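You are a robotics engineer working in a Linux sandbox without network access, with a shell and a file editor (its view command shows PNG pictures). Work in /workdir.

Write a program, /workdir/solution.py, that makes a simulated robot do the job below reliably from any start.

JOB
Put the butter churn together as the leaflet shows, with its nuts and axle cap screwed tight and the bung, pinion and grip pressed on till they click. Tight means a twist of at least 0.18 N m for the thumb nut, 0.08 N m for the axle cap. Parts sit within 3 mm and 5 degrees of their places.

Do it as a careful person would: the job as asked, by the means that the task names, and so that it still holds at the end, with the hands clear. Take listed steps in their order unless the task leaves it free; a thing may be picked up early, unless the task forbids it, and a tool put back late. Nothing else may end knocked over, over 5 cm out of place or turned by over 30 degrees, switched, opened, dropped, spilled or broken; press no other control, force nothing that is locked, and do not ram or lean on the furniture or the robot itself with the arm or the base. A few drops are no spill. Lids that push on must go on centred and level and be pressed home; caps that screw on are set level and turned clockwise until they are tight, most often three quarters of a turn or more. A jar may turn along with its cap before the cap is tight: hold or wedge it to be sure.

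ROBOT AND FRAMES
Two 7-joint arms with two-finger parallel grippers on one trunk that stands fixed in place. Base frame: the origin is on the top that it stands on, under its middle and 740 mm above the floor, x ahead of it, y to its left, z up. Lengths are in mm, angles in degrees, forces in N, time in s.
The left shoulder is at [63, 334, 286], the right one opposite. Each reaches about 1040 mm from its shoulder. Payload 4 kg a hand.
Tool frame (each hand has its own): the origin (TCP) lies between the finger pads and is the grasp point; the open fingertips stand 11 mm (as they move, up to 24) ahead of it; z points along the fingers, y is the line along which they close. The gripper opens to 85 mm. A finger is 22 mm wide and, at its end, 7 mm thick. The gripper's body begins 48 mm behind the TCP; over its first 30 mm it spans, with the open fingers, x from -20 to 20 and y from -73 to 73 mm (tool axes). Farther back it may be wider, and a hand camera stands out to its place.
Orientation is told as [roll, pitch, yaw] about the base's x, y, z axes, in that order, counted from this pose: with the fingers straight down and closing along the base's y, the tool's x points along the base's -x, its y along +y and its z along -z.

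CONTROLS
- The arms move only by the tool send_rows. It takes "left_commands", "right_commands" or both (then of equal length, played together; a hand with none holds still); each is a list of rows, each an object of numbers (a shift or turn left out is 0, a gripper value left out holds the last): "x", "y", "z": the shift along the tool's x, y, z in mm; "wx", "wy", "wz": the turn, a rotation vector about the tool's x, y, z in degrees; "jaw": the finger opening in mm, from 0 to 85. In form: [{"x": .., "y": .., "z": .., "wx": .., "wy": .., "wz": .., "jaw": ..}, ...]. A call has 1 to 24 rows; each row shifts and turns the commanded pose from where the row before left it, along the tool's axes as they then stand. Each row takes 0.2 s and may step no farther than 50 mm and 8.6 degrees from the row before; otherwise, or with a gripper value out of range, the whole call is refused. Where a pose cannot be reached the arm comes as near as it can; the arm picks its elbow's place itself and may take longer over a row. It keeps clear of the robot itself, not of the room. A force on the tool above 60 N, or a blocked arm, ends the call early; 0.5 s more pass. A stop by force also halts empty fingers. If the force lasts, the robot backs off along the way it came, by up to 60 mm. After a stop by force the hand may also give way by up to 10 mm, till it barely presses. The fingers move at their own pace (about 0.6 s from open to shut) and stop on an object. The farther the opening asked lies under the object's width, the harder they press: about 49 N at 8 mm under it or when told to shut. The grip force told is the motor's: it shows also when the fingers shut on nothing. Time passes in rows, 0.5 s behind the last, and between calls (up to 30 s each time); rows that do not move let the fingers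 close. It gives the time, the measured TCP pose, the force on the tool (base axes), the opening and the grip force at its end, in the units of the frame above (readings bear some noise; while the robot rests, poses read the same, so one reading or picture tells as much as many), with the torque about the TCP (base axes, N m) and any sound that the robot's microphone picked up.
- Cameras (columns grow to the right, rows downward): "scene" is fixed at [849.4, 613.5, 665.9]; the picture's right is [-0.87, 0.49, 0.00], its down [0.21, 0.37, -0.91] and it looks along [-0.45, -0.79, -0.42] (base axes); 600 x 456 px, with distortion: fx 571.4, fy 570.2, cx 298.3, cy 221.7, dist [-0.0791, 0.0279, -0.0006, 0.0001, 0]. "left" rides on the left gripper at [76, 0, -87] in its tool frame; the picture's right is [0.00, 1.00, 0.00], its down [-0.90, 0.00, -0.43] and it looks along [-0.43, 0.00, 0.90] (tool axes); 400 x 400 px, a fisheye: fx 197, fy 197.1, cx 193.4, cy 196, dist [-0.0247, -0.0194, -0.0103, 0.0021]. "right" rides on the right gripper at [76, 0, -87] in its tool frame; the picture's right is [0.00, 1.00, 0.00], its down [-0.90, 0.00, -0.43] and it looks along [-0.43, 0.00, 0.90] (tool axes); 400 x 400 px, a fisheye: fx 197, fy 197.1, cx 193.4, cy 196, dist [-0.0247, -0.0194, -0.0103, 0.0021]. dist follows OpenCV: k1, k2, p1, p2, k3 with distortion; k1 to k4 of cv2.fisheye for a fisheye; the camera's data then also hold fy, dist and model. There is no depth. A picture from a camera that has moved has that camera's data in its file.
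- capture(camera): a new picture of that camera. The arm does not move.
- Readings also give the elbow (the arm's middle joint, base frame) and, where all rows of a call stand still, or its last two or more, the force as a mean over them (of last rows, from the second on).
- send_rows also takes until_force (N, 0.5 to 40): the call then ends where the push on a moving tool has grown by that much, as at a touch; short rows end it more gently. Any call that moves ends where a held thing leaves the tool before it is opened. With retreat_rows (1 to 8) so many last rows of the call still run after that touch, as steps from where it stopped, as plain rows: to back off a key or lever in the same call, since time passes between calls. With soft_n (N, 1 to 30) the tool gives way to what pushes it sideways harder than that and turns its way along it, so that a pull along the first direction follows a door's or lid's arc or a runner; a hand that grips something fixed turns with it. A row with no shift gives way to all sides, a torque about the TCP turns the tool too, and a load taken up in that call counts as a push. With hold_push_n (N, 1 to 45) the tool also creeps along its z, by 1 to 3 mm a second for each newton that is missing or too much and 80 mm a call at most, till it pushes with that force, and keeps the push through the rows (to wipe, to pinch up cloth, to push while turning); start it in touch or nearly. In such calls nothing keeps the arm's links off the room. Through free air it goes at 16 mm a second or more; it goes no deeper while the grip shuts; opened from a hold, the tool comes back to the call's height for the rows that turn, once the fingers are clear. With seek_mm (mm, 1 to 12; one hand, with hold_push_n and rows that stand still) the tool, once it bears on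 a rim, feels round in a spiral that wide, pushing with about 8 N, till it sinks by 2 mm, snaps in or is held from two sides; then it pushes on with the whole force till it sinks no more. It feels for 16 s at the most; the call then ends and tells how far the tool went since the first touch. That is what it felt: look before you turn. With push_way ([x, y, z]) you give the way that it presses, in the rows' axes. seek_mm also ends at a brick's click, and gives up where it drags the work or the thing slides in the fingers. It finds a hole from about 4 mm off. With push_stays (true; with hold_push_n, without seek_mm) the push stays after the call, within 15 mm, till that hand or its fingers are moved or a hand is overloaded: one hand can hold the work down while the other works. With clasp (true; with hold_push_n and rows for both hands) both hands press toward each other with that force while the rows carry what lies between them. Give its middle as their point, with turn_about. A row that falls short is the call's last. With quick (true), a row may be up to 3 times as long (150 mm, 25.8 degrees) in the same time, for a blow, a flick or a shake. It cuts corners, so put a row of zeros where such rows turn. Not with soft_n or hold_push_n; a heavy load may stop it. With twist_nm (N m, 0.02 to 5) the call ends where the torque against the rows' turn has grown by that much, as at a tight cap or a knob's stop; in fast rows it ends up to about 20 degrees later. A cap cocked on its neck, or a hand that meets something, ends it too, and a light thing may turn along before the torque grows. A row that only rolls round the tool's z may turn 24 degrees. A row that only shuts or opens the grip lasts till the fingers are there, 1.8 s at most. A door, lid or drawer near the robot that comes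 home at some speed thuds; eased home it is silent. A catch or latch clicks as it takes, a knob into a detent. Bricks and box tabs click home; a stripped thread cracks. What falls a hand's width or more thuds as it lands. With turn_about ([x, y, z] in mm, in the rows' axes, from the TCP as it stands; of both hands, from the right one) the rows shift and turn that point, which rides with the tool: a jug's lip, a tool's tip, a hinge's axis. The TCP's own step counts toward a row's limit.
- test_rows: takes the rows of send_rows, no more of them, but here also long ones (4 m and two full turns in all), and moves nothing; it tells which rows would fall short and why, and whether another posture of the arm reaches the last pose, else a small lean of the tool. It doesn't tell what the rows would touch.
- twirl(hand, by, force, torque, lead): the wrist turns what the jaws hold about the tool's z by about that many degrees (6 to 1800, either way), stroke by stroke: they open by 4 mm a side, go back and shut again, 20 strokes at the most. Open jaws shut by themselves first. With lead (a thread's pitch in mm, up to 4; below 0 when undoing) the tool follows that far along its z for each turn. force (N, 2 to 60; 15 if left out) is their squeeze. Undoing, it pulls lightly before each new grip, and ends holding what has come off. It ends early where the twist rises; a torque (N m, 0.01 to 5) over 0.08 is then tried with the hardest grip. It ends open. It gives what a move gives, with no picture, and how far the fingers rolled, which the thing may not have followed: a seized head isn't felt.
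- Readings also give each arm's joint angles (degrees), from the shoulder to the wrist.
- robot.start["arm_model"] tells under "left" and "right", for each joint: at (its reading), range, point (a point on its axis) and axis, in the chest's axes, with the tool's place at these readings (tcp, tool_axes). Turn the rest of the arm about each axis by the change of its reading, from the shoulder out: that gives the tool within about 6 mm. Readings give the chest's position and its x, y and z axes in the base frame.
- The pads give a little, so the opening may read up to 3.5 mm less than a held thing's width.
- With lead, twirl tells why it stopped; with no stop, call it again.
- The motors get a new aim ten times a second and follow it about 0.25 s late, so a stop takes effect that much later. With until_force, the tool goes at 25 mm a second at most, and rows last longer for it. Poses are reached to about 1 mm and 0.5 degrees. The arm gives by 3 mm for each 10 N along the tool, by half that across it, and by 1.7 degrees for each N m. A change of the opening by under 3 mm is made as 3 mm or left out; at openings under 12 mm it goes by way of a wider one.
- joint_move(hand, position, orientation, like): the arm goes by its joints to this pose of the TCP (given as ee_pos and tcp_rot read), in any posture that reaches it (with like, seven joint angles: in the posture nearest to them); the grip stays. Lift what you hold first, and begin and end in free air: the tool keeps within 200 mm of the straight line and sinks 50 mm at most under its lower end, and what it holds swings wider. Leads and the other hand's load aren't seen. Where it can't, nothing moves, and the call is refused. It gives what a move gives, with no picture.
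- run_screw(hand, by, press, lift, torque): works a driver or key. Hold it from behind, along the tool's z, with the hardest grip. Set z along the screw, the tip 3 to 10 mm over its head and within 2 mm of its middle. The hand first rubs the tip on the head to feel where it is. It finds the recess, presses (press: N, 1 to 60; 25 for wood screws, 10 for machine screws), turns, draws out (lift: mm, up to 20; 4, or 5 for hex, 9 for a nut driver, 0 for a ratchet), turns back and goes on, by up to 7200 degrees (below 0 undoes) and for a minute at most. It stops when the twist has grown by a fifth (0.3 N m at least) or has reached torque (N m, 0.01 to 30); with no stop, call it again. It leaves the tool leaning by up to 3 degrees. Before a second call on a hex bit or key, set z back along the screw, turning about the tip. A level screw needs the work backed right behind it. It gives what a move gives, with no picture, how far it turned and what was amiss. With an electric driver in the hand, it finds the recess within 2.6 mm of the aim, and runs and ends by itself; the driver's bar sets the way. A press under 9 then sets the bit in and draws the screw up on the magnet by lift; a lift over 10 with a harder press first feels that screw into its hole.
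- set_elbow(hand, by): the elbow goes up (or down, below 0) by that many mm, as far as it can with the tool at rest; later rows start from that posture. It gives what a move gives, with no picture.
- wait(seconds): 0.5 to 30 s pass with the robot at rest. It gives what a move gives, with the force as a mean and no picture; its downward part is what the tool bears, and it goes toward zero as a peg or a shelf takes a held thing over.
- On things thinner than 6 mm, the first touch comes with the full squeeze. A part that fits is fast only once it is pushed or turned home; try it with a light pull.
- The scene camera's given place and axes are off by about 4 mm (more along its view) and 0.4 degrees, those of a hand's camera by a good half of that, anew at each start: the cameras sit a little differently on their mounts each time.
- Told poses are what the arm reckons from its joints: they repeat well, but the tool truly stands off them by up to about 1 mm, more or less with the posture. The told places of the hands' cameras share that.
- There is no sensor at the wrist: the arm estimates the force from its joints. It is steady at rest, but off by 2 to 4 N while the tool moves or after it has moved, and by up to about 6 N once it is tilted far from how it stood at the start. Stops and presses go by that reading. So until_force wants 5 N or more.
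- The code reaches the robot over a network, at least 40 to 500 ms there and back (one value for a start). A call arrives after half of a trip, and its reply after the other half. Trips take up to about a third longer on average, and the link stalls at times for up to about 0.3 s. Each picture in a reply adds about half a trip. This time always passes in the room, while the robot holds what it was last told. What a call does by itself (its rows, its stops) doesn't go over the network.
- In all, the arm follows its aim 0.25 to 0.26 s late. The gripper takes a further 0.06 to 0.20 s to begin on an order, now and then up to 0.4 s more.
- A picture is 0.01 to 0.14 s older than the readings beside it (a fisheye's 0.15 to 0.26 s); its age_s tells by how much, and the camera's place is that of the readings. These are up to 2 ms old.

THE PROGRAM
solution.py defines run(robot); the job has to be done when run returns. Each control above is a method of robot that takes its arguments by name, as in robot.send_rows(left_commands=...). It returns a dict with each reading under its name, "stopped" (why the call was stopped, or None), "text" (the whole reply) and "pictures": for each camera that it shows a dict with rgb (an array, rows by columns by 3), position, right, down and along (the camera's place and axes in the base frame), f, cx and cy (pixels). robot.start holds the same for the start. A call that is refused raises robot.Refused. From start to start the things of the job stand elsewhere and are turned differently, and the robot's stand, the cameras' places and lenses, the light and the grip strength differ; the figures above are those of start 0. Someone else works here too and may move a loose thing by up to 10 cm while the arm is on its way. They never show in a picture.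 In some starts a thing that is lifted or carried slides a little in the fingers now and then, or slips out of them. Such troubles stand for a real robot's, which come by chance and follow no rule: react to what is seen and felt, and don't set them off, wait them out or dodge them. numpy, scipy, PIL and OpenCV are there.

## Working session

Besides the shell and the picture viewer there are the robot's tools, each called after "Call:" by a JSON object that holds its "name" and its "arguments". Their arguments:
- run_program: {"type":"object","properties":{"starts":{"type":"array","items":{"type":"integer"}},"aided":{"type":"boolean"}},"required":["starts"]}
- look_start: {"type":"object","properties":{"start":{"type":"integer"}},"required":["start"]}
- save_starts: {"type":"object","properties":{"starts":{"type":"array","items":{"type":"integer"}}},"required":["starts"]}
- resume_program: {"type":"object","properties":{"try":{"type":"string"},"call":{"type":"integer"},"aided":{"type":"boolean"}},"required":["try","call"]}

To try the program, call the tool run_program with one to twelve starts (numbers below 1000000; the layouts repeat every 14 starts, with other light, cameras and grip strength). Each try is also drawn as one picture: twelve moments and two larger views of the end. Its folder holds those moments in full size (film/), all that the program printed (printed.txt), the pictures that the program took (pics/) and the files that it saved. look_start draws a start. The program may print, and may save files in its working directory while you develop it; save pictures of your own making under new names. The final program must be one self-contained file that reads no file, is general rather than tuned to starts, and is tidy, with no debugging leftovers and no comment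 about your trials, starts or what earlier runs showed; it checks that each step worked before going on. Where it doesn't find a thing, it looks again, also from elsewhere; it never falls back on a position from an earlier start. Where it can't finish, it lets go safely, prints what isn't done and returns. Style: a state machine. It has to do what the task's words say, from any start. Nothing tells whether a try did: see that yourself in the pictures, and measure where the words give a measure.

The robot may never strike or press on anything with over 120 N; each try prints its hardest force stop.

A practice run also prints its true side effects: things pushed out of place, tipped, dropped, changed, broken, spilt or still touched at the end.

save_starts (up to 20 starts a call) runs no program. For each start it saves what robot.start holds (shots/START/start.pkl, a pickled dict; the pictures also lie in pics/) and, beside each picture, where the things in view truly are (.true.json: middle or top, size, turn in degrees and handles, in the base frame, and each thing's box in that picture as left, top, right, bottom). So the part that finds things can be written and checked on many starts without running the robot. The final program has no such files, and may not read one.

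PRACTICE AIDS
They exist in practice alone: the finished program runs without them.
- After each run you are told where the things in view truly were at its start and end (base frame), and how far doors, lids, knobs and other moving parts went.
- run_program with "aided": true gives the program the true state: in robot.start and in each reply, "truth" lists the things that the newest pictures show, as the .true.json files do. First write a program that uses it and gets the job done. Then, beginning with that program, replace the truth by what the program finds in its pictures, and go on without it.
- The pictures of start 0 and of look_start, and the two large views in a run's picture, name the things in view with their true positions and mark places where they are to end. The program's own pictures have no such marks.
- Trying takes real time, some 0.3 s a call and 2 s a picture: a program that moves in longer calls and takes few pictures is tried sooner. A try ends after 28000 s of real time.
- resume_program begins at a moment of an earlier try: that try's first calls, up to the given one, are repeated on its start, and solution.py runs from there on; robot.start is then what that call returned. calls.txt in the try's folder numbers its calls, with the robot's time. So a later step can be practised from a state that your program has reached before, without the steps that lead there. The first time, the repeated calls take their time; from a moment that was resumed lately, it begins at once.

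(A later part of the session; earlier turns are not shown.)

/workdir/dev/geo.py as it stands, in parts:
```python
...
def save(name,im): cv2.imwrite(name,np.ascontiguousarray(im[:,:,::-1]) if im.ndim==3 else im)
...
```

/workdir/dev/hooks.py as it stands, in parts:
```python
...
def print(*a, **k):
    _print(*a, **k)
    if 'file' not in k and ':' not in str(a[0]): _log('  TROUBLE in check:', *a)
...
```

```bash
cd /workdir && sed -n 1,420p dev/src/60_job.py
```

```text
# ---------------------------------------------------------------- the job

# The least colour score and the least share of edges with which a part counts as found, in the order of the search.
EVIDENCE = {"base": (0.45, 0.3), "wheel": (0.6, 0.35), "bridge": (0.55, 0.35), "rack": (0.42, 0.35), "lid": (0.6, 0.42),
            "jar": (0.0, 0.33), "dasher": (0.0, 0.3), "pillar": (0.0, 0.35), "nut": (0.55, 0.3), "bush": (0.45, 0.3),
            "bung": (0.5, 0.3), "pinion": (0.62, 0.3), "cap": (0.52, 0.3), "grip": (0.6, 0.3)}
PARKED = {"left": Pose(np.array([330.0, 130.0, 330.0]), -35), "right": Pose(np.array([250.0, -620.0, 330.0]), -55)}
LOOKOUTS = {
    "right": [Pose(np.array(point, float), heading) for point, heading in (
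        ((161, -520, 290), -62), ((272, -367, 290), -65), ((272, -367, 290), -10), ((272, -367, 290), 45), ((245, -185, 290), 38))],
    "left": [Pose(np.array([190.0, -150.0, 280.0]), heading) for heading in (-60, 0, 40)],
}
VIEW_HEIGHT = 240.0
MOUNT_SPREAD = (3, 3, 3, 0.3, 0.3, 0.3)
TRIES = 6


def area_round(point, reach):
    return tuple((middle - reach, middle + reach) for middle in point[:2])


class Job:
    """The state machine. Each state is a method that returns the next one."""

    def __init__(self, robot):
        self.link = Link(robot)
        self.left, self.right = Arm(self.link, "left"), Arm(self.link, "right")
        self.arm = self.left
        self.steps = list(LEAFLET)
        self.loose, self.churn = [], {}
        self.part, self.clearing, self.felt_home, self.troubles = None, False, False, 0

    def run(self):
        state = self.survey
        while state:
            try:
                state = state()
            except Trouble as trouble:
                print(f"{state.__name__}: {trouble}")
                self.troubles += 1
                state = self.recover if self.troubles <= TRIES else self.finish if state != self.finish else None
        if self.steps:
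            print("not done:", ", ".join(step.kind for step in self.steps))

    @property
    def step(self):
        return self.steps[0]

    @property
    def base(self):
        return self.churn["base"]

    @property
    def rack(self):
        return next((body for body in self.loose if body.kind == "rack"), None)

    def scene(self, without=None):
        return [body for body in (*self.loose, *self.churn.values()) if body is not without]

    def use(self, arm):
        """Gets the other arm out of the way."""
        if arm is not self.arm:
            self.arm.travel(PARKED[self.arm.hand])
            self.arm = arm

    def target(self, z):
        return level(self.churn[self.step.onto].at(self.step.spot), z)

    def entry(self, z):
        """Where the part first has to go onto the churn."""
        onto, spot, _ = self.step.guide or (self.step.onto, self.step.spot, None)
        return level(self.churn[onto].at(spot), z)

    def over_its_spot(self, part):
        return part and not self.clearing and part.origin[2] > 15 and span(part.origin, self.target(0)) < 12

    # ------------------------------------------------------------ seeing

    def look_round(self):
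        """Pictures of the whole table, from other places after each trouble."""
        sights = []
        for pose in LOOKOUTS[self.arm.hand]:
            self.arm.travel(pose.moved(min(self.troubles, 1) * 25 * unit(137 * self.troubles)))
            sights.append(self.arm.look())
        return sights

    def look_over(self, point):
        """Two pictures of a place, from the left and from the right."""
        arm, sights = self.arm, []
        outward = arm.azimuth(point)
        above = arm.around(outward, max(span(point, arm.shoulder), 140), VIEW_HEIGHT)
        for heading in sorted((outward - 55, outward + 55), key=lambda heading: abs(heading - arm.pose.heading)):
            arm.travel(Pose(above, heading), jaw=60)
            sights.append(arm.look())
        return sights

    def candidates(self, kind, sights, area):
        """Where a part may be, on the table or on the rack, as (colour score, body)."""
        found, rack = [] if kind in SOCKETS else search(sights, kind, area), self.rack
        if rack and kind in SOCKETS:
            found += [(1.0, standing(kind, rack.at(spot, RACK_FOOT[kind]))) for spot in SOCKETS[kind]]
        elif rack and kind in RACK_FOOT:
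            found += search(sights, kind, area_round(rack.origin, 100), RACK_FOOT[kind])
        return [(score, body) for score, body in found
                if all(other.clearance(body.at(MIDDLE, 5)[None])[0] > 4 for other in self.scene())]

    def locate(self, kind, sights, area=TABLE):
        """Adds the likeliest part of a kind that is not yet known to the loose parts."""
        least_score, least_shown = EVIDENCE[kind]
        found = [(score, measure(sights, body, self.scene()), body)
                 for score, body in self.candidates(kind, sights, area) if score > least_score]
        found = [(score + 2 * shown, body) for score, shown, body in found if shown > least_shown]
        if found:
            self.loose.append(max(found, key=lambda entry: entry[0])[1])

    def missing(self):
        """The kinds of the parts that are still needed and whose place is not known."""
        needed = Counter(["rack", *(step.kind for step in self.steps)]) - Counter(body.kind for body in self.loose)
        return sorted(needed.elements(), key=list(EVIDENCE).index)

    def calibrate(self, sights):
        """Learns how the camera sits on the hand from parts that are seen from several sides."""
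        marks = [body for body in self.scene() if body.kind in ("base", "wheel", "bridge")]
        for _ in range(2):
            fit(sights, {body: {"x": 5, "y": 5, "yaw": 3, "swell": 0.3} for body in marks}, self.scene(),
                mount_spread=MOUNT_SPREAD)

    def track(self, sights, also=(), reach=4.0):
        """Measures the base anew, and looks for it nearby if it has been moved. What stands on it goes with it."""
        base, scene = self.base, [*self.scene(self.base), *also]
        found = [replace(base)]
        shown = [measure(sights, found[0], scene, reach)]
        if shown[0] < 0.6:
            found += [replace(body, solids=base.solids) for _, body in search(sights, "base", area_round(base.origin, 120))]
            shown += [measure(sights, body, scene) - 0.03 for body in found[1:]]
        if max(shown) < 0.4:
            raise Trouble("the base is not to be seen")
        moved, origin = found[np.argmax(shown)], base.origin
        turned = moved.axes @ base.axes.T
        for body in self.churn.values():
            body.origin, body.axes = moved.origin + turned @ (body.origin - origin), turned @ body.axes

    def confirm(self, part, sights, reach=20.0, rise=0.0):
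        """Measures a part that should be within reach of where it is believed to be."""
        least_score, least_shown = EVIDENCE[part.kind]
        score, found = 1.0, part
        if part.kind not in SOCKETS:
            score, found = search(sights, part.kind, area_round(part.origin, reach), part.origin[2], part.yaw)[0]
        if span(found.origin, part.origin) > 4:
            part.origin = found.origin
        if score < 0.6 * least_score or measure(sights, part, self.scene(), 6, rise) < least_shown:
            part.origin = level(part.origin)
            raise Trouble(f"the {part.kind} is not where it should be")

    def regard(self, sight):
        """Measures how the held part hangs in the fingers. It may have slid down between them."""
        arm, part = self.arm, self.arm.part
        slid = replace(part)
        sweep([sight], slid, self.scene(), {"z": (10, 0.5)})
        spreads = {"x": 1, "swell": 0.2, **({"yaw": 3} if part.kind in FREE_TO_TURN else {})}
        if slid.origin[2] < part.origin[2] - 3.5:
            part.origin, spreads["z"] = slid.origin, 2
        fit([sight], {part: spreads}, self.scene(), turn(0, 0, arm.pose.heading))
        arm.take_hold(part, arm.axes)

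    # ------------------------------------------------------------ getting ready

    def survey(self):
        self.use(self.right)
        sights = self.look_round()
        self.loose = []
        for kind in ("base", "wheel", "bridge"):
            self.locate(kind, sights)
        if not self.loose or self.loose[0].kind != "base":
            raise Trouble("the base is not to be seen")
        self.churn["base"] = self.loose.pop(0)
        self.arm.travel(Pose(level(self.base.origin, VIEW_HEIGHT), self.base.yaw))
        sights.append(self.arm.look())
        self.calibrate(sights)
        for kind in self.missing():
            self.locate(kind, sights)
        return self.next_step

    def find(self):
        """Looks for what is missing: first where the last part was, then all over the table."""
        self.use(self.right)
        sights = self.look_over(self.part.origin) if self.part else []
        for kind in self.missing() if sights else ():
            self.locate(kind, sights, area_round(self.part.origin, 120))
        if self.missing():
            sights += self.look_round()
            if self.rack and measure(sights, self.rack, self.scene()) < EVIDENCE["rack"][1]:
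                self.loose = [body for body in self.loose if body.kind != "rack" and body.kind not in RACK_FOOT]
            for kind in self.missing():
                self.locate(kind, sights)
        if self.step.kind in self.missing():
            raise Trouble(f"the {self.step.kind} is not to be seen")
        return self.next_step

    def make_room(self):
        """The base stands too near the right arm's column. Parts that lie in its way forward are set aside."""
        self.use(self.right)
        pulled = standing("base", self.base.at((pull_needed(self.base, self.right) + 3, 0)), self.base.yaw)
        for part in self.loose:
            if part.kind in GRASPS and pulled.clearance(part.origin[None])[0] < radius_of(part.kind) + 3:
                self.part, self.clearing = part, True
                return self.take
        return self.pull_base

    def pull_base(self):
        """Draws the base forward with shut fingers inside its ring."""
        arm = self.arm
        arm.travel(Pose(self.base.at((40, 0), 200), self.base.yaw, 22), jaw=0)
        self.track([arm.look()])
        pull, forward = pull_needed(self.base, arm), self.base.axes[:, 0]
        above = Pose(self.base.at((40, 0), 190), self.base.yaw, 22)
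        arm.settle(above, 1)
        arm.lower(130, 5)
        arm.settle(above.moved(-131 * UP), 1)
        if not arm.lower(18) or abs(arm.point[2] - 46.7) > 3.5:
            raise Trouble("the fingers did not get into the base's ring")
        start, gone = arm.point, 0.0
        for _ in range(9):
            if gone < pull + 6:
                arm.shift(forward * min(10, pull + 9 - gone), 4)
                gone = (arm.point - start) @ forward
        self.base.origin = self.base.origin + forward * max(gone - 6, 0)
        arm.shift(4 * UP - 15 * forward, 6)
        arm.go(Pose(self.base.at((40, 0), 70), above.heading, 22))
        arm.travel(Pose(level(self.base.origin, VIEW_HEIGHT), self.base.yaw), jaw=40)
        self.track([arm.look()], reach=10)
        if pull_needed(self.base, arm) > max(pull - 3, 2):
            raise Trouble("the base did not come forward")
        return self.next_step

    # ------------------------------------------------------------ taking a part

    def next_step(self):
        if not self.steps or self.troubles >= TRIES:
            return self.finish
        self.clearing = self.felt_home = self.link.clicked = False
        if self.step.kind in self.missing():
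            return self.find
        if self.step.kind == "jar" and self.troubles < TRIES - 2 and pull_needed(self.base, self.right) > 2:
            return self.make_room
        self.use(self.left if self.step.kind == "jar" else self.right)
        if not self.arm.mount.any():
            self.calibrate(self.look_round())
        parts = [part for part in self.loose if part.kind == self.step.kind]
        plans = [(plan_grasp(self.arm, part, self.scene(part), self.step.leans), part) for part in parts]
        plans = [(plan[0], part) for plan, part in plans if plan]
        self.clearing = not plans
        self.part = min(plans, key=lambda entry: entry[0])[1] if plans else parts[0]
        return self.take

    def take(self):
        """Measures a part from two sides, grips it and lifts it clear."""
        arm, part, grasp = self.arm, self.part, GRASPS[self.part.kind]
        self.loose.remove(part)
        plan = plan_grasp(arm, part, self.scene(), (0, 8, 14, 20) if self.clearing else self.step.leans)
        if not plan:
            raise Trouble(f"there is no room to grip the {part.kind}")
        pose = plan[1]
        arm.travel(side_view(arm, level(part.origin, VIEW_HEIGHT), pose.heading), jaw=grasp.opening)
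        sights = [arm.look()]
        self.confirm(part, sights)
        arm.travel(grasp.over(part, pose))
        sights.append(arm.look())
        self.confirm(part, sights[1:])
        perched = replace(part)
        if self.troubles and part.origin[2] > 5:
            measure(sights, perched, self.scene(), 5, 7)
        if abs(perched.origin[2] - part.origin[2]) > 3:
            part.origin = perched.origin
        measure(sights, part, self.scene(), 4)
        self.grip(part, pose)
        arm.rise(45 if part.kind == "pillar" else 25, 8)
        return self.set_aside if self.clearing else self.carry

    def grip(self, part, pose):
        """Goes down round a part and shuts the fingers. They centre it between them, and square the bridge to them."""
        arm, grasp = self.arm, GRASPS[part.kind]
        over = grasp.over(part, pose)
        pose = grasp.pose(part.origin, over.heading, over.lean)
        arm.settle(over, 1)
        if arm.lower(over.point[2] - pose.point[2] - 2, 5, 9) and arm.point[2] > pose.point[2] + 4:
            raise Trouble(f"the fingers met something over the {part.kind}")
        arm.settle(pose, 0.6)
        arm.jaw(0)
        if abs(arm.opening - grasp.width) > 2.5:
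            raise Trouble(f"the fingers read {arm.opening} mm on the {part.kind}")
        pose = arm.pose
        if part.kind == "bridge":
            part.axes = turn(0, 0, pose.heading)
        across = unit(pose.heading + 90)
        part.origin = part.origin + across * ((pose.point - part.origin) @ across - grasp.spot[1])
        arm.take_hold(part, pose.axes)

    def set_aside(self):
        arm, part = self.arm, self.arm.part
        spot = free_spot(part, self.scene())
        pose = arm.pose_for(spot + 8 * UP, arm.azimuth(spot))
        arm.travel(pose)
        arm.settle(pose, 1)
        arm.lower(14)
        arm.let_go(GRASPS[part.kind].opening)
        self.loose.append(standing(part.kind, level(part.origin), part.yaw))
        arm.rise(50)
        return self.next_step

    # ------------------------------------------------------------ putting it on

    def placing(self, origin):
        """The pose that holds the part at a place, turned as the leaflet shows."""
        arm = self.arm
        twist = wrap(arm.pose.heading - arm.part.yaw) if GRASPS[self.step.kind].keyed else 0
        return arm.pose_for(origin, self.base.yaw + self.step.heading + twist)

    def carry(self):
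        arm, height = self.arm, self.step.meets + 22
        if self.over_its_spot(arm.part):
            arm.rise(height - arm.part.origin[2], 8)
        elif self.step.kind == "jar":
            return self.thread_jar
        else:
            arm.travel(self.placing(self.entry(height)))
        return self.aim

    def thread_jar(self):
        """The jar goes in sideways, between the rear and the left rod."""
        arm = self.arm
        gap = np.add(REAR_ROD, LEFT_ROD) / 2
        outside = gap + 75 * unit(121)[:2]
        start = self.base.at(outside, 50)
        arm.rise(50 - arm.part.origin[2])
        for point in (np.array([start[0], max(arm.part.origin[1], start[1]), 50]), start):
            arm.go(self.placing(point), 25)
        self.track([arm.look()], [arm.part])
        arm.settle(self.placing(self.base.at(outside, 50)), 1)
        for spot in (gap, MIDDLE):
            if arm.go(self.placing(self.base.at(spot, 50)), 5, until_force=9):
                arm.go(self.placing(self.base.at(outside, 50)), 10)
                raise Trouble("the jar met a rod")
        return self.aim

    def aim(self):
        """Measures the churn and the held part in one picture, and sets the part right over its place."""
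        arm, sight = self.arm, self.arm.look()
        self.track([sight], [arm.part])
        self.regard(sight)
        over = self.placing(self.entry(self.step.meets + 9))
        arm.go(over, 10)
        arm.settle(over)
        return self.insert

    def insert(self):
        arm, step = self.arm, self.step
        if step.guide:
            self.ease_down(step.guide[2])
        arm.settle(self.placing(self.target(arm.part.origin[2])))
        self.ease_down(step.rests)
        if step.kind in FREE_TO_TURN:
            self.regard(arm.look())
            arm.settle(replace(arm.pose, heading=self.placing(arm.part.origin).heading), 0.6)
        self.felt_home = not (step.pressed or step.torque)
        return self.press if step.pressed else self.screw if step.torque else self.release

    def ease_down(self, height):
        """Lowers the part to a height. Where it catches on an edge, it is eased over it."""
        arm, kind = self.arm, self.step.kind

        def look_again():
            self.regard(arm.look())

        def wiggle():
            pivot = (arm.part.at(REAR_ROD if kind == "bridge" else MIDDLE) - arm.point) @ arm.axes
            swings = [{"wz": way * (0.4 if kind == "bridge" else 1.2)} for way in [1] * 4 + [-1] * 8 + [1] * 4]
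            arm.push(8, [{}] * 2 + swings, turn_about=pivot.tolist())

        remedies = [functools.partial(arm.push, 8), look_again]
        for width in (1.5, 2.5, 4):
            remedies += [wiggle] * (kind in ("bridge", "wheel")) + [functools.partial(arm.push, 8, seek_mm=width)]
        while arm.part.origin[2] > height - 2:
            arm.lower(arm.part.origin[2] - height + 4)
            if arm.part.origin[2] < height + 2:
                return
            if not remedies:
                raise Trouble(f"the {kind} stays {arm.part.origin[2] - height:.0f} mm too high")
            remedies.pop(0)()

    def bear_down(self, limit):
        """Presses harder and harder till a click is heard or the fingers have sunk below a limit, then eases off."""
        arm = self.arm
        down = dict(zip(ROW_KEYS, (-1.5 * UP @ arm.axes).tolist()))
        start, sent, idle = arm.point[2], 0.0, arm.read("ft_force")[2]
        while not self.link.clicked and arm.read("ft_force")[2] - idle < 48 and arm.point[2] > limit and sent < 40:
            arm.send([down, {}])
            sent += 1.5
        arm.rise(max(sent - (start - arm.point[2]), 0), 5)
        self.felt_home = self.link.clicked

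    def press(self):
        self.bear_down(self.arm.point[2] - (self.part.origin[2] - self.step.home) - 4)
        return self.release if self.felt_home else self.press_on_top

    def press_on_top(self):
        """The part slid in the fingers before it clicked, so the shut fingers press on its top."""
        arm, step = self.arm, self.step
        tall = self.part.top - self.part.origin[2] + fingertip(0)
        over = Pose(self.target(step.rests + tall + 8), arm.pose.heading)
        arm.let_go(GRASPS[step.kind].opening)
        arm.go(over, 10)
        arm.jaw(0)
        arm.settle(over)
        arm.lower(12)
        self.bear_down(step.home + tall - 4)
        return self.release

    def screw(self):
        arm, step = self.arm, self.step
```

```bash
cd /workdir && sed -n 420,520p dev/src/60_job.py; cat dev/src/20_sight.py dev/src/30_search.py
```

```text
        arm, step = self.arm, self.step
        arm.push(6)
        arm.part = None
        for _ in range(5):
            stopped = self.link.call("twirl", hand=arm.hand, by=720, force=25, torque=step.torque, lead=1.25)["stopped"]
            if stopped:
                self.felt_home = "torque" in stopped
                break
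        return self.release

    def release(self):
        arm = self.arm
        arm.let_go(GRASPS[self.step.kind].opening)
        arm.rise(VIEW_HEIGHT - arm.point[2] if arm is self.right else 45, 15)
        return self.check

    def check(self):
        """Looks from two sides whether the part sits at its place, and makes it part of the churn."""
        self.use(self.right)
        step, part = self.step, self.part
        sights = self.look_over(self.target(0))
        part.origin, part.axes = self.target(step.home), self.base.axes
        self.track(sights, [part])
        part.origin = self.target(step.home)
        self.confirm(part, sights, 6, 0 if self.felt_home and not step.torque else 8)
        off, high = span(part.origin, self.target(0)), part.origin[2] - step.home
        askew = abs(wrap(part.yaw - self.base.yaw)) if step.kind in FREE_TO_TURN else 0
        if high < 3:
            part.origin = level(part.origin, step.home)
        if not self.felt_home or high > 3 or max(off, askew) > (3 if self.troubles > 1 else 2.5):
            print(f"the {step.kind} is not right yet ({high:.1f} mm high, {off:.1f} mm aside, {askew:.1f} degrees askew)")
            return self.regrip
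        if step.kind in WITH_PLAY:
            self.churn[step.kind] = part
        else:
            self.base.solids += tuple(solid.shifted(*step.spot, step.home) for solid in part.solids)
        movers = [body for body in self.churn.values() if body.kind in ("dasher", *FREE_TO_TURN)]
        if movers:
            fit(sights, {body: {"x": 1.5, "y": 1.5, "yaw": 2, "swell": 0.2} for body in movers}, self.scene())
        self.steps.pop(0)
        self.part, self.troubles = None, 0
        return self.next_step

    def regrip(self):
        """Takes hold of a part that is on the churn but not right yet."""
        step, part, grasp = self.step, self.part, GRASPS[self.step.kind]
        self.troubles += 1
        if self.troubles >= TRIES:
            return self.finish
        self.use(self.left if step.kind == "jar" else self.right)
        pose = Pose(part.origin, self.base.yaw + step.heading, step.leans[0])
        self.arm.travel(grasp.over(part, pose), jaw=grasp.opening)
        self.grip(part, pose)
        return self.insert

    # ------------------------------------------------------------ trouble and the end

    def recover(self):
        arm = self.arm
        if arm.part and self.troubles < TRIES:
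            return self.set_aside if self.clearing else self.carry
        if arm.part:
            return self.set_aside if arm is self.right else self.finish
        if self.part:
            arm.let_go(GRASPS[self.part.kind].opening)
        arm.go(arm.pose.at_least(VIEW_HEIGHT), 20)
        if not self.churn:
            return self.survey
        if self.over_its_spot(self.part):
            return self.check
        return self.find if self.missing() else self.next_step

    def finish(self):
        """Sets down what the hand still holds, and takes the hand away."""
        arm = self.arm
        if arm.part:
            arm.lower(arm.part.origin[2] + 4)
        arm.let_go(min(arm.opening + 16, 85))
        arm.travel(PARKED[arm.hand])
        return None


def run(robot):
    Job(robot).run()
# ---------------------------------------------------------------- pictures

PALM_ROW = 308


def fingertip(opening):
    """How far the fingertips stand ahead of the TCP."""
    return float(np.sqrt(56.9 ** 2 - (opening / 2 - 5.5) ** 2) - 32.2)


def box(x, y, z):
    return np.array(list(itertools.product(x, y, z)), float)


class Sight:
    """A picture of a hand camera. `mount` corrects the camera's told place and axes (mm and degrees, own axes)."""

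    def __init__(self, picture, tool_origin, tool_axes, opening, mount):
        self.picture, self.mount, self.shares = picture, mount, None
        self.tool_origin, self.tool_axes = tool_origin, tool_axes
        self.rgb = picture["rgb"].astype(np.float32)
        grey = self.rgb @ np.float32([0.3, 0.59, 0.11])
        self.tones = np.dstack([grey, 1.5 * (self.rgb[..., 0] - grey), 1.5 * (self.rgb[..., 2] - grey)])
        self.told_axes = Rotation.from_matrix(np.array([picture[k] for k in ("right", "down", "along")]).T).as_matrix()
        self.clear = self.unmasked(opening)

    def unmasked(self, opening):
        """1 where the picture shows the room, 0 outside the lens's circle and on the gripper."""
        height, width = self.rgb.shape[:2]
        clear = np.zeros((height, width), np.uint8)
        cv2.circle(clear, (round(self.picture["cx"]), round(self.picture["cy"])), int(self.picture["f"]), 1, -1)
        clear[:2] = clear[:, :2] = clear[:, -2:] = clear[PALM_ROW:] = 0
        tip, half = fingertip(opening), opening / 2
        for side, border in ((-1, 0), (1, width)):
            pad = box((-9.5, 9.5), (half, half + 7), (tip - 38, tip - 0.5))
            back = np.vstack([box((6,), (half, half + 9), (tip - 19,)), box((7,), (half, half + 15), (tip - 38,))])
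            knuckle = np.array([(7, half + 1, tip - 38), (-9.5, half, tip - 38), (19, half / 2 + 1, -55)])
            pad, back, knuckle = (self.pixels(self.tool_origin + (piece * (1, side, 1)) @ self.tool_axes.T)
                                  for piece in (pad, back, knuckle))
            for outline in (pad, back, np.vstack([knuckle, (border, knuckle[0, 1] - 4), (border, height)])):
                cv2.fillConvexPoly(clear, cv2.convexHull(outline.round().astype(np.int32)), 0)
        return cv2.erode(clear, np.ones((3, 3), np.uint8)).astype(np.float32)

    @property
    def eye(self):
        return np.asarray(self.picture["position"]) + self.told_axes @ self.mount[:3]

    @property
    def axes(self):
        return self.told_axes @ turn(*self.mount[3:])

    def pixels(self, points):
        local = (points - self.eye) @ self.axes
        aside = np.maximum(np.hypot(local[..., 0], local[..., 1]), 1e-9)
        angle = np.arctan2(aside, local[..., 2])
        bent = np.minimum(angle, 1.3) ** 2
        scale = angle * np.polyval([*self.picture["dist"][::-1], 1], bent) / aside
        return np.stack([self.picture["f"] * local[..., 0] * scale + self.picture["cx"],
                         self.picture["fy"] * local[..., 1] * scale + self.picture["cy"]], axis=-1)

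    @staticmethod
    def sample(image, pixels):
        pixels = pixels.astype(np.float32)
        return cv2.remap(image, pixels[..., 0], pixels[..., 1], cv2.INTER_LINEAR)


# ---------------------------------------------------------------- measuring by outlines

PROFILE_STEP = 0.5
FREEDOMS = ("x", "y", "z", "roll", "pitch", "yaw", "swell")


class Edges:
    """The edges that a body should show in a picture, and how much the picture changes across each of them."""

    def __init__(self, sight, body, scene, reach):
        eye = sight.eye
        pace = 2.0 * np.linalg.norm(eye - body.at((0, 0), body.top - body.origin[2])) / sight.picture["f"]
        found = [edge for solid in body.solids for edge in solid.edges(body.local(eye), pace)]
        points, ways, outs = (np.vstack(column) @ body.axes.T for column in zip(*found))
        points += body.origin
        pixels = sight.pixels(points)
        slopes = np.stack([(sight.pixels(points + 0.1 * axis) - pixels) / 0.1 for axis in np.eye(3)], axis=-1)
        along = np.einsum("nij,nj->ni", slopes, ways)
        along /= np.linalg.norm(along, axis=1, keepdims=True) + 1e-9
        across = along[:, ::-1] * (1, -1)
        keep = sight.sample(sight.clear, pixels[:, None] + across[:, None] * np.array([[-1.5], [1.5]])).min(1) > 0.9
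        for other in {body, *scene}:
            keep &= ~other.hides(points, eye)
        self.points, self.pixels, self.across = points[keep], pixels[keep], across[keep]
        pull = np.einsum("nij,ni->nj", slopes[keep], self.across)
        degree = np.pi / 180
        self.by_body = np.c_[pull, np.cross(self.points - body.origin, pull) * degree, (pull * outs[keep]).sum(1)]
        self.by_mount = -np.c_[pull @ sight.axes, np.cross(self.points - eye, pull) @ sight.axes * degree]
        self.offsets = np.arange(-reach - 3, reach + 3.01, PROFILE_STEP)
        self.strength = np.zeros((0, len(self.offsets)))
        if keep.any():
            line = self.pixels[:, None] + self.across[:, None] * self.offsets[:, None]
            tones = np.mean([sight.sample(sight.tones, line + along[keep][:, None] * k) for k in (-0.8, 0, 0.8)], 0)
            change = ndimage.gaussian_filter1d(tones, 0.7 / PROFILE_STEP, axis=1, order=1) / PROFILE_STEP
            self.strength = np.linalg.norm(change, axis=2) * sight.sample(sight.clear, line)

    def crests(self):
        """For each place on each profile, whether an edge is there, how sure that is, and its exact offset."""
        before, here, after = self.strength[:, :-2], self.strength[:, 1:-1], self.strength[:, 2:]
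        crest = (here > before) & (here >= after)
        shift = 0.5 * (after - before) / np.maximum(2 * here - before - after, 1e-6)
        return crest * here ** 2 / (here ** 2 + 25), self.offsets[1:-1] + PROFILE_STEP * np.clip(shift, -0.5, 0.5)


def nudge(body, change):
    body.origin = body.origin + change[:3]
    body.axes = turn(*change[3:6]) @ body.axes


def sweep(sights, body, scene, ranges, frame=np.eye(3)):
    """Moves the body to where its edges match best, on a grid of (reach, step) for each named freedom."""
    grid = np.array(list(itertools.product(*(np.arange(-r, r + 1e-6, s) for r, s in ranges.values()))))
    changes = grid @ directions(ranges, frame).T
    scores = np.zeros(len(changes))
    for sight in sights:
        edges = Edges(sight, body, scene, 24)
        sure = ndimage.gaussian_filter1d(edges.crests()[0], 0.9 / PROFILE_STEP, axis=1)
        places = np.rint((changes @ edges.by_body.T - edges.offsets[1]) / PROFILE_STEP).astype(int)
        scores += sure[np.arange(len(sure)), np.clip(places, 0, sure.shape[1] - 1)].sum(1)
    farness = ((grid / [r for r, _ in ranges.values()]) ** 2).sum(1)
    nudge(body, changes[np.argmax(scores * (1 - 0.05 * farness))])


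def directions(names, frame):
    """The named freedoms of a frame as columns of shift, turn and swell in the base's axes."""
    whole = np.eye(7)
    whole[:3, :3] = whole[3:6, 3:6] = frame
    return whole[:, [FREEDOMS.index(name) for name in names]]


def fit(sights, bodies, scene, frame=np.eye(3), mount_spread=None):
    """Fits the outlines of bodies ({body: {freedom: spread}}), and with mount_spread the camera's mount too.
    Returns, for each body, the share of its edges that the pictures show, and their number."""
    moves = [directions(spreads, frame) for spreads in bodies.values()]
    spread = np.array([s for spreads in bodies.values() for s in spreads.values()] + list(mount_spread or ()))
    ends = np.cumsum([0] + [len(spreads) for spreads in bodies.values()])
    total = np.zeros(len(spread))
    for width in (2.0, 1.0, 0.7):
        rows, sures, offsets, owners = [], [], [], []
        for sight, (index, body) in itertools.product(sights, enumerate(bodies)):
            edges = Edges(sight, body, scene, 4)
            row = np.zeros((len(edges.points), len(spread)))
            row[:, ends[index]:ends[index + 1]] = edges.by_body @ moves[index]
            if mount_spread:
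                row[:, -6:] = edges.by_mount
            swell = edges.by_body[:, 6] * (moves[index] @ total[ends[index]:ends[index + 1]])[6]
            sure, offset = edges.crests()
            rows.append(row), sures.append(sure), offsets.append(offset - swell[:, None])
            owners.append(np.full(len(row), index))
        rows, sures, offsets, owners = (np.concatenate(column) for column in (rows, sures, offsets, owners))
        change = np.zeros(len(spread))
        for _ in range(6):
            likely = sures * np.exp(-0.5 * ((offsets - (rows @ change)[:, None]) / width) ** 2)
            weights = likely / (likely.sum(1, keepdims=True) + 0.25)
            change = np.linalg.solve((rows.T * weights.sum(1)) @ rows + np.diag(spread ** -2.0),
                                     rows.T @ (weights * offsets).sum(1) - total / spread ** 2)
        for index, body in enumerate(bodies):
            nudge(body, moves[index] @ change[ends[index]:ends[index + 1]])
        if mount_spread:
            sights[0].mount += change[-6:]
        total += change
    shown = likely.max(1, initial=0)
    return [(shown[owners == i].sum() / max((owners == i).sum(), 1), (owners == i).sum()) for i in range(len(bodies))]


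# ---------------------------------------------------------------- finding by colour

# Colours as the middle and spread of (log red/green, log blue/green), counted from the table's own colour.
COLOURS = {
    "table": (-0.01, 0.01, 0.03, 0.035), "cream": (0.105, -0.04, 0.035, 0.04), "pale": (0.14, -0.18, 0.05, 0.05),
    "wood": (0.28, -0.26, 0.07, 0.1), "brass": (0.29, -0.75, 0.1, 0.22), "red": (0.95, 0.04, 0.28, 0.1),
    "blue": (-0.28, 0.55, 0.14, 0.17), "grey": (0.065, 0.1, 0.035, 0.04),
}
# For each part: its colour, the height at which that shows, and the turns to try.
LOOKS = {
    "base": ("cream", 18, range(-48, 49, 6)), "rack": ("wood", 10, range(-60, 61, 5)),
    "bridge": ("red", 9, range(-180, 180, 6)), "wheel": ("red", 9, (0,)), "lid": ("wood", 11, (0,)),
    "nut": ("brass", 11, (0,)), "pinion": ("steel", 13, (0,)), "cap": ("black", 11, (0,)),
    "grip": ("wood", 26, (0,)), "bung": ("blue", 12, (0,)), "bush": ("brass", 12, (0,)),
}
TABLE = ((0, 460), (-735, 70))
CELL = 2.0


def colour_shares(sight):
    """For each colour, how well each pixel has it."""
    logs = np.log(cv2.GaussianBlur(sight.rgb, (0, 0), 0.7) + 6)
    tints = np.dstack([logs[..., 0] - logs[..., 1], logs[..., 2] - logs[..., 1], logs[..., 1]])
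    spots = sight.pixels(box(np.arange(100, 450, 7), np.arange(-720, 0, 7), (0,)))[None]
    tints -= np.median(sight.sample(tints, spots)[sight.sample(sight.clear, spots) > 0.9], axis=0)
    likely = {name: (1 + (((tints[..., 0] - u) / du) ** 2 + ((tints[..., 1] - v) / dv) ** 2) / 6) ** -4
              for name, (u, v, du, dv) in COLOURS.items()}
    shares = {name: value / (sum(likely.values()) + 0.003) for name, value in likely.items()}
    shares["wood"] += shares["pale"]
    dark = np.clip((-0.25 - tints[..., 2]) / 0.25, 0, 1)
    shares["black"], shares["steel"] = shares["grey"] * dark, shares["grey"] * (1 - 0.8 * dark)
    return shares


def from_above(sights, points, read):
    """Blends what `read(sight, pixels)` gives for the points (rows, columns, 3), trusting steep views most.
    Also tells how well each point is in view, from 0 to 1."""
    total = weights = 0
    for sight in sights:
        pixels, rays = sight.pixels(points), sight.eye - points
        weight = sight.sample(sight.clear, pixels) * (rays[..., 2] / np.linalg.norm(rays, axis=2)).clip(0) ** 6
        total, weights = total + weight * read(sight, pixels), weights + weight
    return total / (weights + 0.01), np.minimum(weights * 20, 1)


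def ground(area, border, z):
    xs, ys = (np.arange(low - border * CELL, high + border * CELL, CELL) for low, high in area)
    return box(xs, ys, (z,)).reshape(len(xs), len(ys), 3)


def peaks(scores, border, count=4):
    inner = scores[border:-border, border:-border]
    found = np.argwhere(inner == ndimage.maximum_filter(inner, 11)) + border
    return sorted(map(tuple, found), key=lambda peak: -scores[peak])[:count]


def search(sights, kind, area=TABLE, foot=0.0, yaw=None):
    """The places in an area where a part's colour has the part's shape, as (score, body), best first."""
    if kind == "jar":
        return search_jar(sights, area, foot)
    colour, height, yaws = LOOKS[kind]
    yaws = yaws if yaw is None else (yaw,)
    for sight in sights:
        sight.shares = sight.shares or colour_shares(sight)
    border = int((radius_of(kind) + 12) / CELL)
    points = ground(area, border, foot + height)
    share, known = from_above(sights, points, lambda sight, pixels: sight.sample(sight.shares[colour], pixels))
    scores = []
    for tried in yaws:
        inner, outer = (cv2.filter2D(share * known, -1, mask) / cv2.filter2D(known, -1, mask).clip(0.6 * mask.sum())
                        for mask in footprint(kind, tried, border))
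        scores.append(inner - outer)
    best, choice = np.max(scores, axis=0), np.argmax(scores, axis=0)
    found = [(best[peak], standing(kind, level(points[peak], foot), yaws[choice[peak]])) for peak in peaks(best, border)]
    if yaw is None and kind in ("lid", "wheel"):
        for _, body in found:
            face_mark(sights, body)
    if yaw is None and kind == "bridge":  # Its arms are nearly alike: only its edges tell which is the short one.
        found = [(score, standing(kind, body.origin, body.yaw + third)) for score, body in found for third in (0, 120, -120)]
    return found


def search_jar(sights, area, foot):
    """The glass has little colour, so this looks for the circle of its rim."""
    def edge_ways(sight, pixels):
        tones = cv2.GaussianBlur(sight.sample(sight.tones, pixels), (0, 0), 0.8)
        slope = (np.gradient(tones, axis=0) + 1j * np.gradient(tones, axis=1)) ** 2
        return slope.sum(2) / (abs(slope).sum(2) + 4)

    rim = SHAPES["jar"][0]
    border = int((rim.radius + 6) / CELL)
    points = ground(area, border, foot + rim.high)
    ways, _ = from_above(sights, points, edge_ways)
    steps = np.arange(-border, border + 1) * CELL
    offsets = steps[:, None] + 1j * steps
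    ring = np.exp(-0.5 * ((abs(offsets) - rim.radius + 1) / 2) ** 2)
    ring = ring * np.exp(2j * np.angle(offsets)) / ring.sum()
    scores = 2 * (cv2.filter2D(ways.real, -1, ring.real) + cv2.filter2D(ways.imag, -1, ring.imag))
    return [(scores[peak], standing("jar", level(points[peak], foot))) for peak in peaks(scores, border)]


def footprint(kind, yaw, half):
    """Masks of a part's footprint and of a band round it."""
    steps = np.arange(-half, half + 1) * CELL
    points = box(steps, steps, (0,)) @ turn(0, 0, yaw)
    solids = [solid for solid in SHAPES[kind] if solid.shows]
    outside = np.min([solid.outside(points) for solid in solids], axis=0).reshape(len(steps), -1)
    return np.float32(outside < -1), np.float32((outside > 5) & (outside < 11))


def face_mark(sights, body):
    """Turns the lid to where its filler neck shows, or the wheel to where its crank pin shows."""
    def roughness(sight, pixels):
        return np.linalg.norm(np.gradient(sight.sample(sight.tones, pixels), axis=1), axis=2)

    mark = body.solids[2]
    spokes = np.array([level((mark.x, mark.y), mark.high) + (mark.radius + step) * unit(angle)
                       for angle in range(0, 360, 30) for step in np.arange(-5, 2.1)])
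    yaws = np.arange(-180, 180, 3.0)
    points = np.array([body.origin + spokes @ turn(0, 0, yaw).T for yaw in yaws]).reshape(12 * len(yaws), -1, 3)
    rough, _ = from_above(sights, points, roughness)
    body.axes = turn(0, 0, yaws[np.argmax(np.sqrt(rough.sum(1)).reshape(len(yaws), -1).sum(1))])


def measure(sights, body, scene, reach=8.0, rise=0.0):
    """Fits a standing part that is within `reach` sideways and `rise` upward of where it is believed to be.
    Returns the share of its edges that the pictures show."""
    ranges = {"x": (reach, reach / 8), "y": (reach, reach / 8), **({"z": (rise, 1)} if rise else {})}
    if body.kind in ("base", "rack", "bridge", "lid", "wheel"):
        ranges["yaw"] = (6, 1.5)
    sweep(sights, body, scene, ranges)
    spreads = {name: limit / 2 for name, (limit, _) in ranges.items()}
    shown, count = fit(sights, {body: {**spreads, "swell": 0.2}}, scene)[0]
    return shown if count >= 12 else 0.0
```

```bash
cd /workdir && python3 dev/sum.py 020 2>&1 | cut -c1-260 | head -150; cat dev/S dev/D; cat dev/hooks.py
```

```text
020_start14 END 1717.0 left 2 ~nut=2168 2191 nut=p wheel=p cap=pS ~cap=1442 2
      jar:take: the left hand does not get to [ 158. -214.  136.]
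      jar:take: the left hand does not get to [ 158. -213.  136.]
      jar:take: the left hand does not get to [ 158. -213.  136.]
      jar:take: the left hand does not get to [ 157. -214.  136.]
      pinion:carry: the pinion slipped out of the fingers
      cap:check: the cap is not right yet (0.8 mm high, 7.7 mm aside, 0.0 degrees askew)
      cap:check: the base is not to be seen
      cap:check: the base is not to be seen
      cap:check: the cap is not where it should be
      cap:find: the cap is not to be seen
      cap:find: the cap is not to be seen
      cap:find: the cap is not to be seen
      final 16 seen; pinion[0.0, -2.0, 0.0], grip away
020_start15 END 1158.7 left 5 lid=p pillar=pSp ~nut=2171
      nut:take: stopped in row 1 (right hand): the force on the tool passed its limit at 68 N (the r
      nut:take: stopped in row 1 (right hand): the force on the tool passed its limit at 66 N (the r
      nut:take: stopped in row 1 (right hand): the force on the tool passed its limit at 70 N (the r
      nut:take: stopped in row 1 (right hand): the force on the tool passed its limit at 66 N (the r
      nut:take: stopped in row 1 (right hand): the force on the tool passed its limit at 64 N (the r
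      nut:take: stopped in row 1 (right hand): the force on the tool passed its limit at 74 N (the r
      final 16 seen; pillar[1.9, -1.2, 0.0], wheel away, nut away, pinion away, cap away, grip away
020_start16 END 1706.6 left 2 pillar=p ~nut=2162 2171 aside=1 cap=pS ~cap=1576 2
      dasher:carry: the dasher slipped out of the fingers
      lid:take: the lid slipped out of the fingers
      cap:check: the cap is not right yet (1.4 mm high, 7.3 mm aside, 0.0 degrees askew)
      cap:check: the cap is not where it should be
      cap:find: the cap is not to be seen
      cap:find: the cap is not to be seen
      cap:find: the cap is not to be seen
      cap:find: the cap is not to be seen
      cap:find: the cap is not to be seen
      final 16 seen; grip away
020_start17 END 1057.0 left 5 dasher=pS bridge=pW ~nut=2162
      dasher:check: the dasher is not right yet (0.0 mm high, 7.0 mm aside, 0.0 degrees askew)
      nut:take: the nut is not where it should be
      nut:take: the fingers met something over the nut
      nut:take: the fingers met something over the nut
      nut:take: the fingers met something over the nut
      nut:take: the fingers met something over the nut
      nut:take: the fingers met something over the nut
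      nut:take: the fingers met something over the nut
      final 16 seen; wheel away, nut away, pinion away, cap away, grip away
020_start18 END 1530.8 left 2 dasher=pSSS ~nut=2162 2171 aside=1 wheel=p cap=pSS ~cap=1413
      dasher:insert: the dasher stays 14 mm too high
      cap:check: the base is not to be seen
      cap:check: the base is not to be seen
      cap:check: the base is not to be seen
      cap:check: the base is not to be seen
      cap:check: the base is not to be seen
      cap:check: the base is not to be seen
      cap:check: the base is not to be seen
      final 16 seen; grip away
020_start20 END 471.8 left 15 
      jar:take: the left hand does not get to [ 125. -197.  136.]
      jar:take: the left hand does not get to [ 125. -197.  136.]
      jar:take: the left hand does not get to [ 125. -197.  136.]
      jar:take: the left hand does not get to [ 125. -197.  136.]
      jar:take: the left hand does not get to [ 125. -197.  136.]
      jar:take: the left hand does not get to [ 125. -197.  136.]
      final 12 seen; jar away, dasher away, lid away, pillar away, bridge away, wheel away, nut away, nut away, pinion away, cap away, grip away
020_start21 END 1546.7 left 2 lid=p ~nut=2171 2233 wheel=pWS cap=pS ~cap=1441
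      wheel:check: the wheel is not right yet (0.0 mm high, 0.7 mm aside, 4.1 degrees askew)
      cap:check: the cap is not where it should be
      cap:find: the cap is not to be seen
      cap:find: the cap is not to be seen
      cap:find: the cap is not to be seen
      cap:find: the cap is not to be seen
      cap:find: the cap is not to be seen
      cap:find: the cap is not to be seen
      final 16 seen; wheel[0.9, 0.8, 0.0] dy-3, grip away
020_start22 END 1342.6 left 3 aside=1 pillar=p nut=p ~nut=2181 2171 wheel=pW
      wheel:check: the wheel is not right yet (0.0 mm high, 2.6 mm aside, 2.0 degrees askew)
      wheel:check: the wheel is not right yet (0.0 mm high, 6.1 mm aside, 1.4 degrees askew)
      wheel:check: the base is not to be seen
      wheel:check: the base is not to be seen
      wheel:check: the base is not to be seen
      wheel:check: the base is not to be seen
      wheel:check: the base is not to be seen
      final 16 seen; wheel[0.6, 0.7, 0.0] dy-7, cap away, grip away
020_start23 END 1358.2 left 4 bridge=p bush=p nut=p ~nut=2162 2171
      jar:take: the left hand does not get to [ 129. -187.  136.]
      jar:take: the left hand does not get to [ 129. -187.  136.]
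      jar:take: the left hand does not get to [ 129. -187.  136.]
      lid:check: the lid is not right yet (0.0 mm high, 1.1 mm aside, 2.7 degrees askew)
      pinion:take: stopped in row 1 (right hand): the force on the tool passed its limit at 66 N (the r
      pinion:take: stopped in row 1 (right hand): the force on the tool passed its limit at 62 N (the r
      pinion:take: stopped in row 1 (right hand): the force on the tool passed its limit at 62 N (the r
      pinion:take: stopped in row 1 (right hand): the force on the tool passed its limit at 62 N (the r
      pinion:take: stopped in row 1 (right hand): the force on the tool passed its limit at 79 N (the r
      pinion:take: stopped in row 1 (right hand): the force on the tool passed its limit at 62 N (the r
      final 16 seen; wheel away, pinion away, cap away, grip away
020_start24 END 1558.0 left 2 bridge=p nut=p ~nut=2189 2171 cap=pSS ~cap=1462
      cap:check: the base is not to be seen
      cap:check: the base is not to be seen
      cap:check: the base is not to be seen
      cap:check: the base is not to be seen
      cap:check: the base is not to be seen
      cap:check: the base is not to be seen
      cap:check: the base is not to be seen
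      final 16 seen; bung[1.3, 1.4, 0.0], grip away
020_start25 END 1631.6 left 2 ~nut=2161 2171 wheel=pWS cap=pSS ~cap=1413
      wheel:check: the wheel is not right yet (0.0 mm high, 0.8 mm aside, 2.6 degrees askew)
      cap:check: the base is not to be seen
      cap:check: the base is not to be seen
      cap:check: the base is not to be seen
      cap:check: the base is not to be seen
      cap:check: the base is not to be seen
      cap:check: the base is not to be seen
      cap:check: the base is not to be seen
      final 16 seen; bung[1.1, 1.3, 1.0], grip away
020_start26 END 432.8 left 15 
      jar:take: the jar slipped out of the fingers
      jar:take: the left hand does not get to [ 143. -202.  136.]
      jar:take: the left hand does not get to [ 143. -202.  136.]
      jar:take: the left hand does not get to [ 144. -202.  136.]
      jar:take: the left hand does not get to [ 144. -201.  136.]
      jar:take: the left hand does not get to [ 143. -202.  136.]
      final 16 seen; jar away, dasher away, lid away, pillar away, pillar away, pillar away, bridge away, bush away, wheel away, bung away, nut away, nut away, pinion away, cap away, grip away
#!/bin/bash
# dev/S run_start [grep pattern]: state-level log
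d=$(ls -d /workdir/runs/${1:-}* | tail -1); grep -v '^      \.' $d/log.txt | sed 's/  */ /g; s/\[ /[/g; s/ \]/]/g'
#!/bin/bash
# dev/D run_start 'from regex' 'to regex': detailed log between two state lines
d=$(ls -d /workdir/runs/${1:-}* | tail -1); sed -n "/$2/,/$3/p" $d/log.txt | sed 's/  */ /g; s/\[ /[/g; s/ \]/]/g; s/send_//; s/(right hand): //; s/stopped in row/@/; s/until_force/uf/; s/hold_push_n/push/' | tr -d "'{}" | cut -c1-${4:-150}


# ================================================================ DEV HOOKS (not in the final program)
import pickle as _pk, time as _time
np.set_printoptions(precision=1, suppress=True, linewidth=220)
_LOG = open('log.txt', 'w'); _REC = []; _J = [None]; _TRUTH = [[]]; _STATE = ['']
_NAMES = ['axle cap', 'bearing bush', 'churn base', 'churn jar', 'churn lid', 'crank grip', 'filler bung', 'gear bridge', 'gear wheel', 'paddle dasher', 'pillar', 'pinion', 'thumb nut']
def _log(*a): print(*a, file=_LOG, flush=True)
def _now(): return _J[0].link.readings.get('time', 0)
def _true(body):
    best = None
    for t in _TRUTH[0]:
        if t['name'] in _NAMES and t['name'].split()[-1] == body.kind:
            a = t['yaw'] - 90
            o = level(t['centre'], t['foot_top_z'][0]) + {'base': 10, 'bridge': 15}.get(body.kind, 0) * unit(a)
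            if best is None or np.linalg.norm(o - body.origin) < np.linalg.norm(best[0] - body.origin): best = o, a, t['tilt']
    if best is None: return f'{body.kind} {body.origin} y{body.yaw:.1f}'
    return f'{body.kind} {body.origin} y{body.yaw:.1f} ERR {body.origin - best[0]}' + (f' dy{wrap(body.yaw - best[1]):.1f}' if body.kind in ('base', 'bridge', 'lid', 'wheel') else '') + (f' TILT {best[2]}' if best[2] else '')
_call = Link.call
def _call2(self, control, **k):
    r = _call(self, control, **k)
    if control == 'capture':
        _TRUTH[0] = r.get('truth', [])
    else:
        a = _J[0].arm; rows = k.get('left_commands') or k.get('right_commands') or []
        extra = [x.split('the force on the tool changed')[0] for x in r['text'].split('\n') if not x.startswith(('head pan', 'time', 'left_', 'right_', 'chest', 'left joints', 'right joints'))]
        opts = {q: v for q, v in k.items() if not q.endswith('commands') and q not in ('push_way', 'turn_about', 'hand')}
        p = a.pose
        _log(f"      . {r['time']} {control[:5]}{len(rows)} {opts or ''} {a.point} h{p.heading:.1f} l{p.lean:.1f} F{a.read('ft_force')} w{a.opening}", *extra)
    return r
Link.call = _call2
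_look = Arm.look
def _look2(self):
    s = _look(self); j = _J[0]
    _REC.append(dict(tag=_STATE[0], kind=j.step.kind if j.steps else '', time=_now(), hand=self.hand, pic=s.picture, truth=_TRUTH[0], pos=s.tool_origin, rot=s.tool_axes, w=self.opening, mount=self.mount.copy(),
                     scene=[(b.kind, b.origin.copy(), b.axes.copy()) for b in j.scene()], held=self.part and (self.part.kind, self.part.origin.copy(), self.part.axes.copy()), left=len(j.steps)))
    _log(f'    look #{len(_REC) - 1}', _true(self.part) if self.part else '')
    if _STATE[0] == 'find' and j.part:
        for t in _TRUTH[0]:
            if t['name'] in _NAMES and t['name'].split()[-1] == j.part.kind: _log('    TRUTH', t['name'], t['centre'], t['foot_top_z'], 'yaw', t['yaw'], 'tilt', t['tilt'])
    return s
Arm.look = _look2
_fit = fit
def fit(sights, bodies, *a, **k):
    before = [b.origin.copy() for b in bodies]
    r = _fit(sights, bodies, *a, **k)
    for b, o, (s, n) in zip(bodies, before, r): _log(f'    fit {s:.2f}/{n} moved {b.origin - o}', _true(b))
    if k.get('mount_spread'): _log('    mount', np.round(sights[0].mount, 2).tolist())
    return r
_search = search
def search(sights, kind, *a):
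    r = _search(sights, kind, *a); _log('    search', kind, [f'{s:.2f}@{b.origin[0]:.0f},{b.origin[1]:.0f}' for s, b in r]); return r
def _wrap(name):
    f = getattr(Job, name)
    def g(self):
        _STATE[0] = name; t = _time.process_time()
        _log(f'{name} {self.step.kind if self.steps else ""} t={_now()}')
        try: return f(self)
        except Trouble as e:
            _log(f'  TROUBLE in {name}: {e}'); raise
        finally:
            if _time.process_time() - t > 3: _log(f'  cpu {_time.process_time() - t:.1f}')
    g.__name__ = name; setattr(Job, name, g)
for _n in STATES: _wrap(_n)
_print = print
def print(*a, **k):
    _print(*a, **k)
    if 'file' not in k and ':' not in str(a[0]): _log('  TROUBLE in check:', *a)
def run(robot):
    _J[0] = Job(robot)
    try:
        _J[0].run()
        for t in robot.capture(camera='scene').get('truth', []):
            if t['name'] in _NAMES: _log('FINAL', t['name'].split()[-1], *t['centre'][:2], t['foot_top_z'][0], t['yaw'], t['tilt'])
    finally:
        _log('END', _now(), 'left', len(_J[0].steps)); _pk.dump(_REC, open('data.pkl', 'wb'))
```

```bash
cd /workdir && ls runs/020_start15 runs/020_start15/film; cat start0/pics/000_scene.json | head -40; python3 -c "
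from PIL import Image
im=Image.open('start0/pics/000_scene.png'); print(im.size)
im.resize((im.width*2,im.height*2),Image.LANCZOS).save('pics/m.png')"
```

```text
runs/020_start15:
calls.txt
data.pkl
film
film.png
log.txt
pics
printed.txt
solution.py

runs/020_start15/film:
00_0s.png
01_34s.png
02_80s.png
03_135s.png
04_191s.png
05_271s.png
06_378s.png
07_524s.png
08_682s.png
09_924s.png
10_1083s.png
11_1160s.png
{"position": [849.4, 613.5, 665.9], "right": [-0.8699, 0.4932, 0.0], "down": [0.208, 0.3669, -0.9067], "along": [-0.4472, -0.7888, -0.4217], "f": 571.4, "cx": 298.3, "cy": 221.7, "fy": 570.2, "dist": [-0.0791, 0.0279, -0.0006, 0.0001, 0], "model": "radial", "age_s": 0.098}(600, 456)
```

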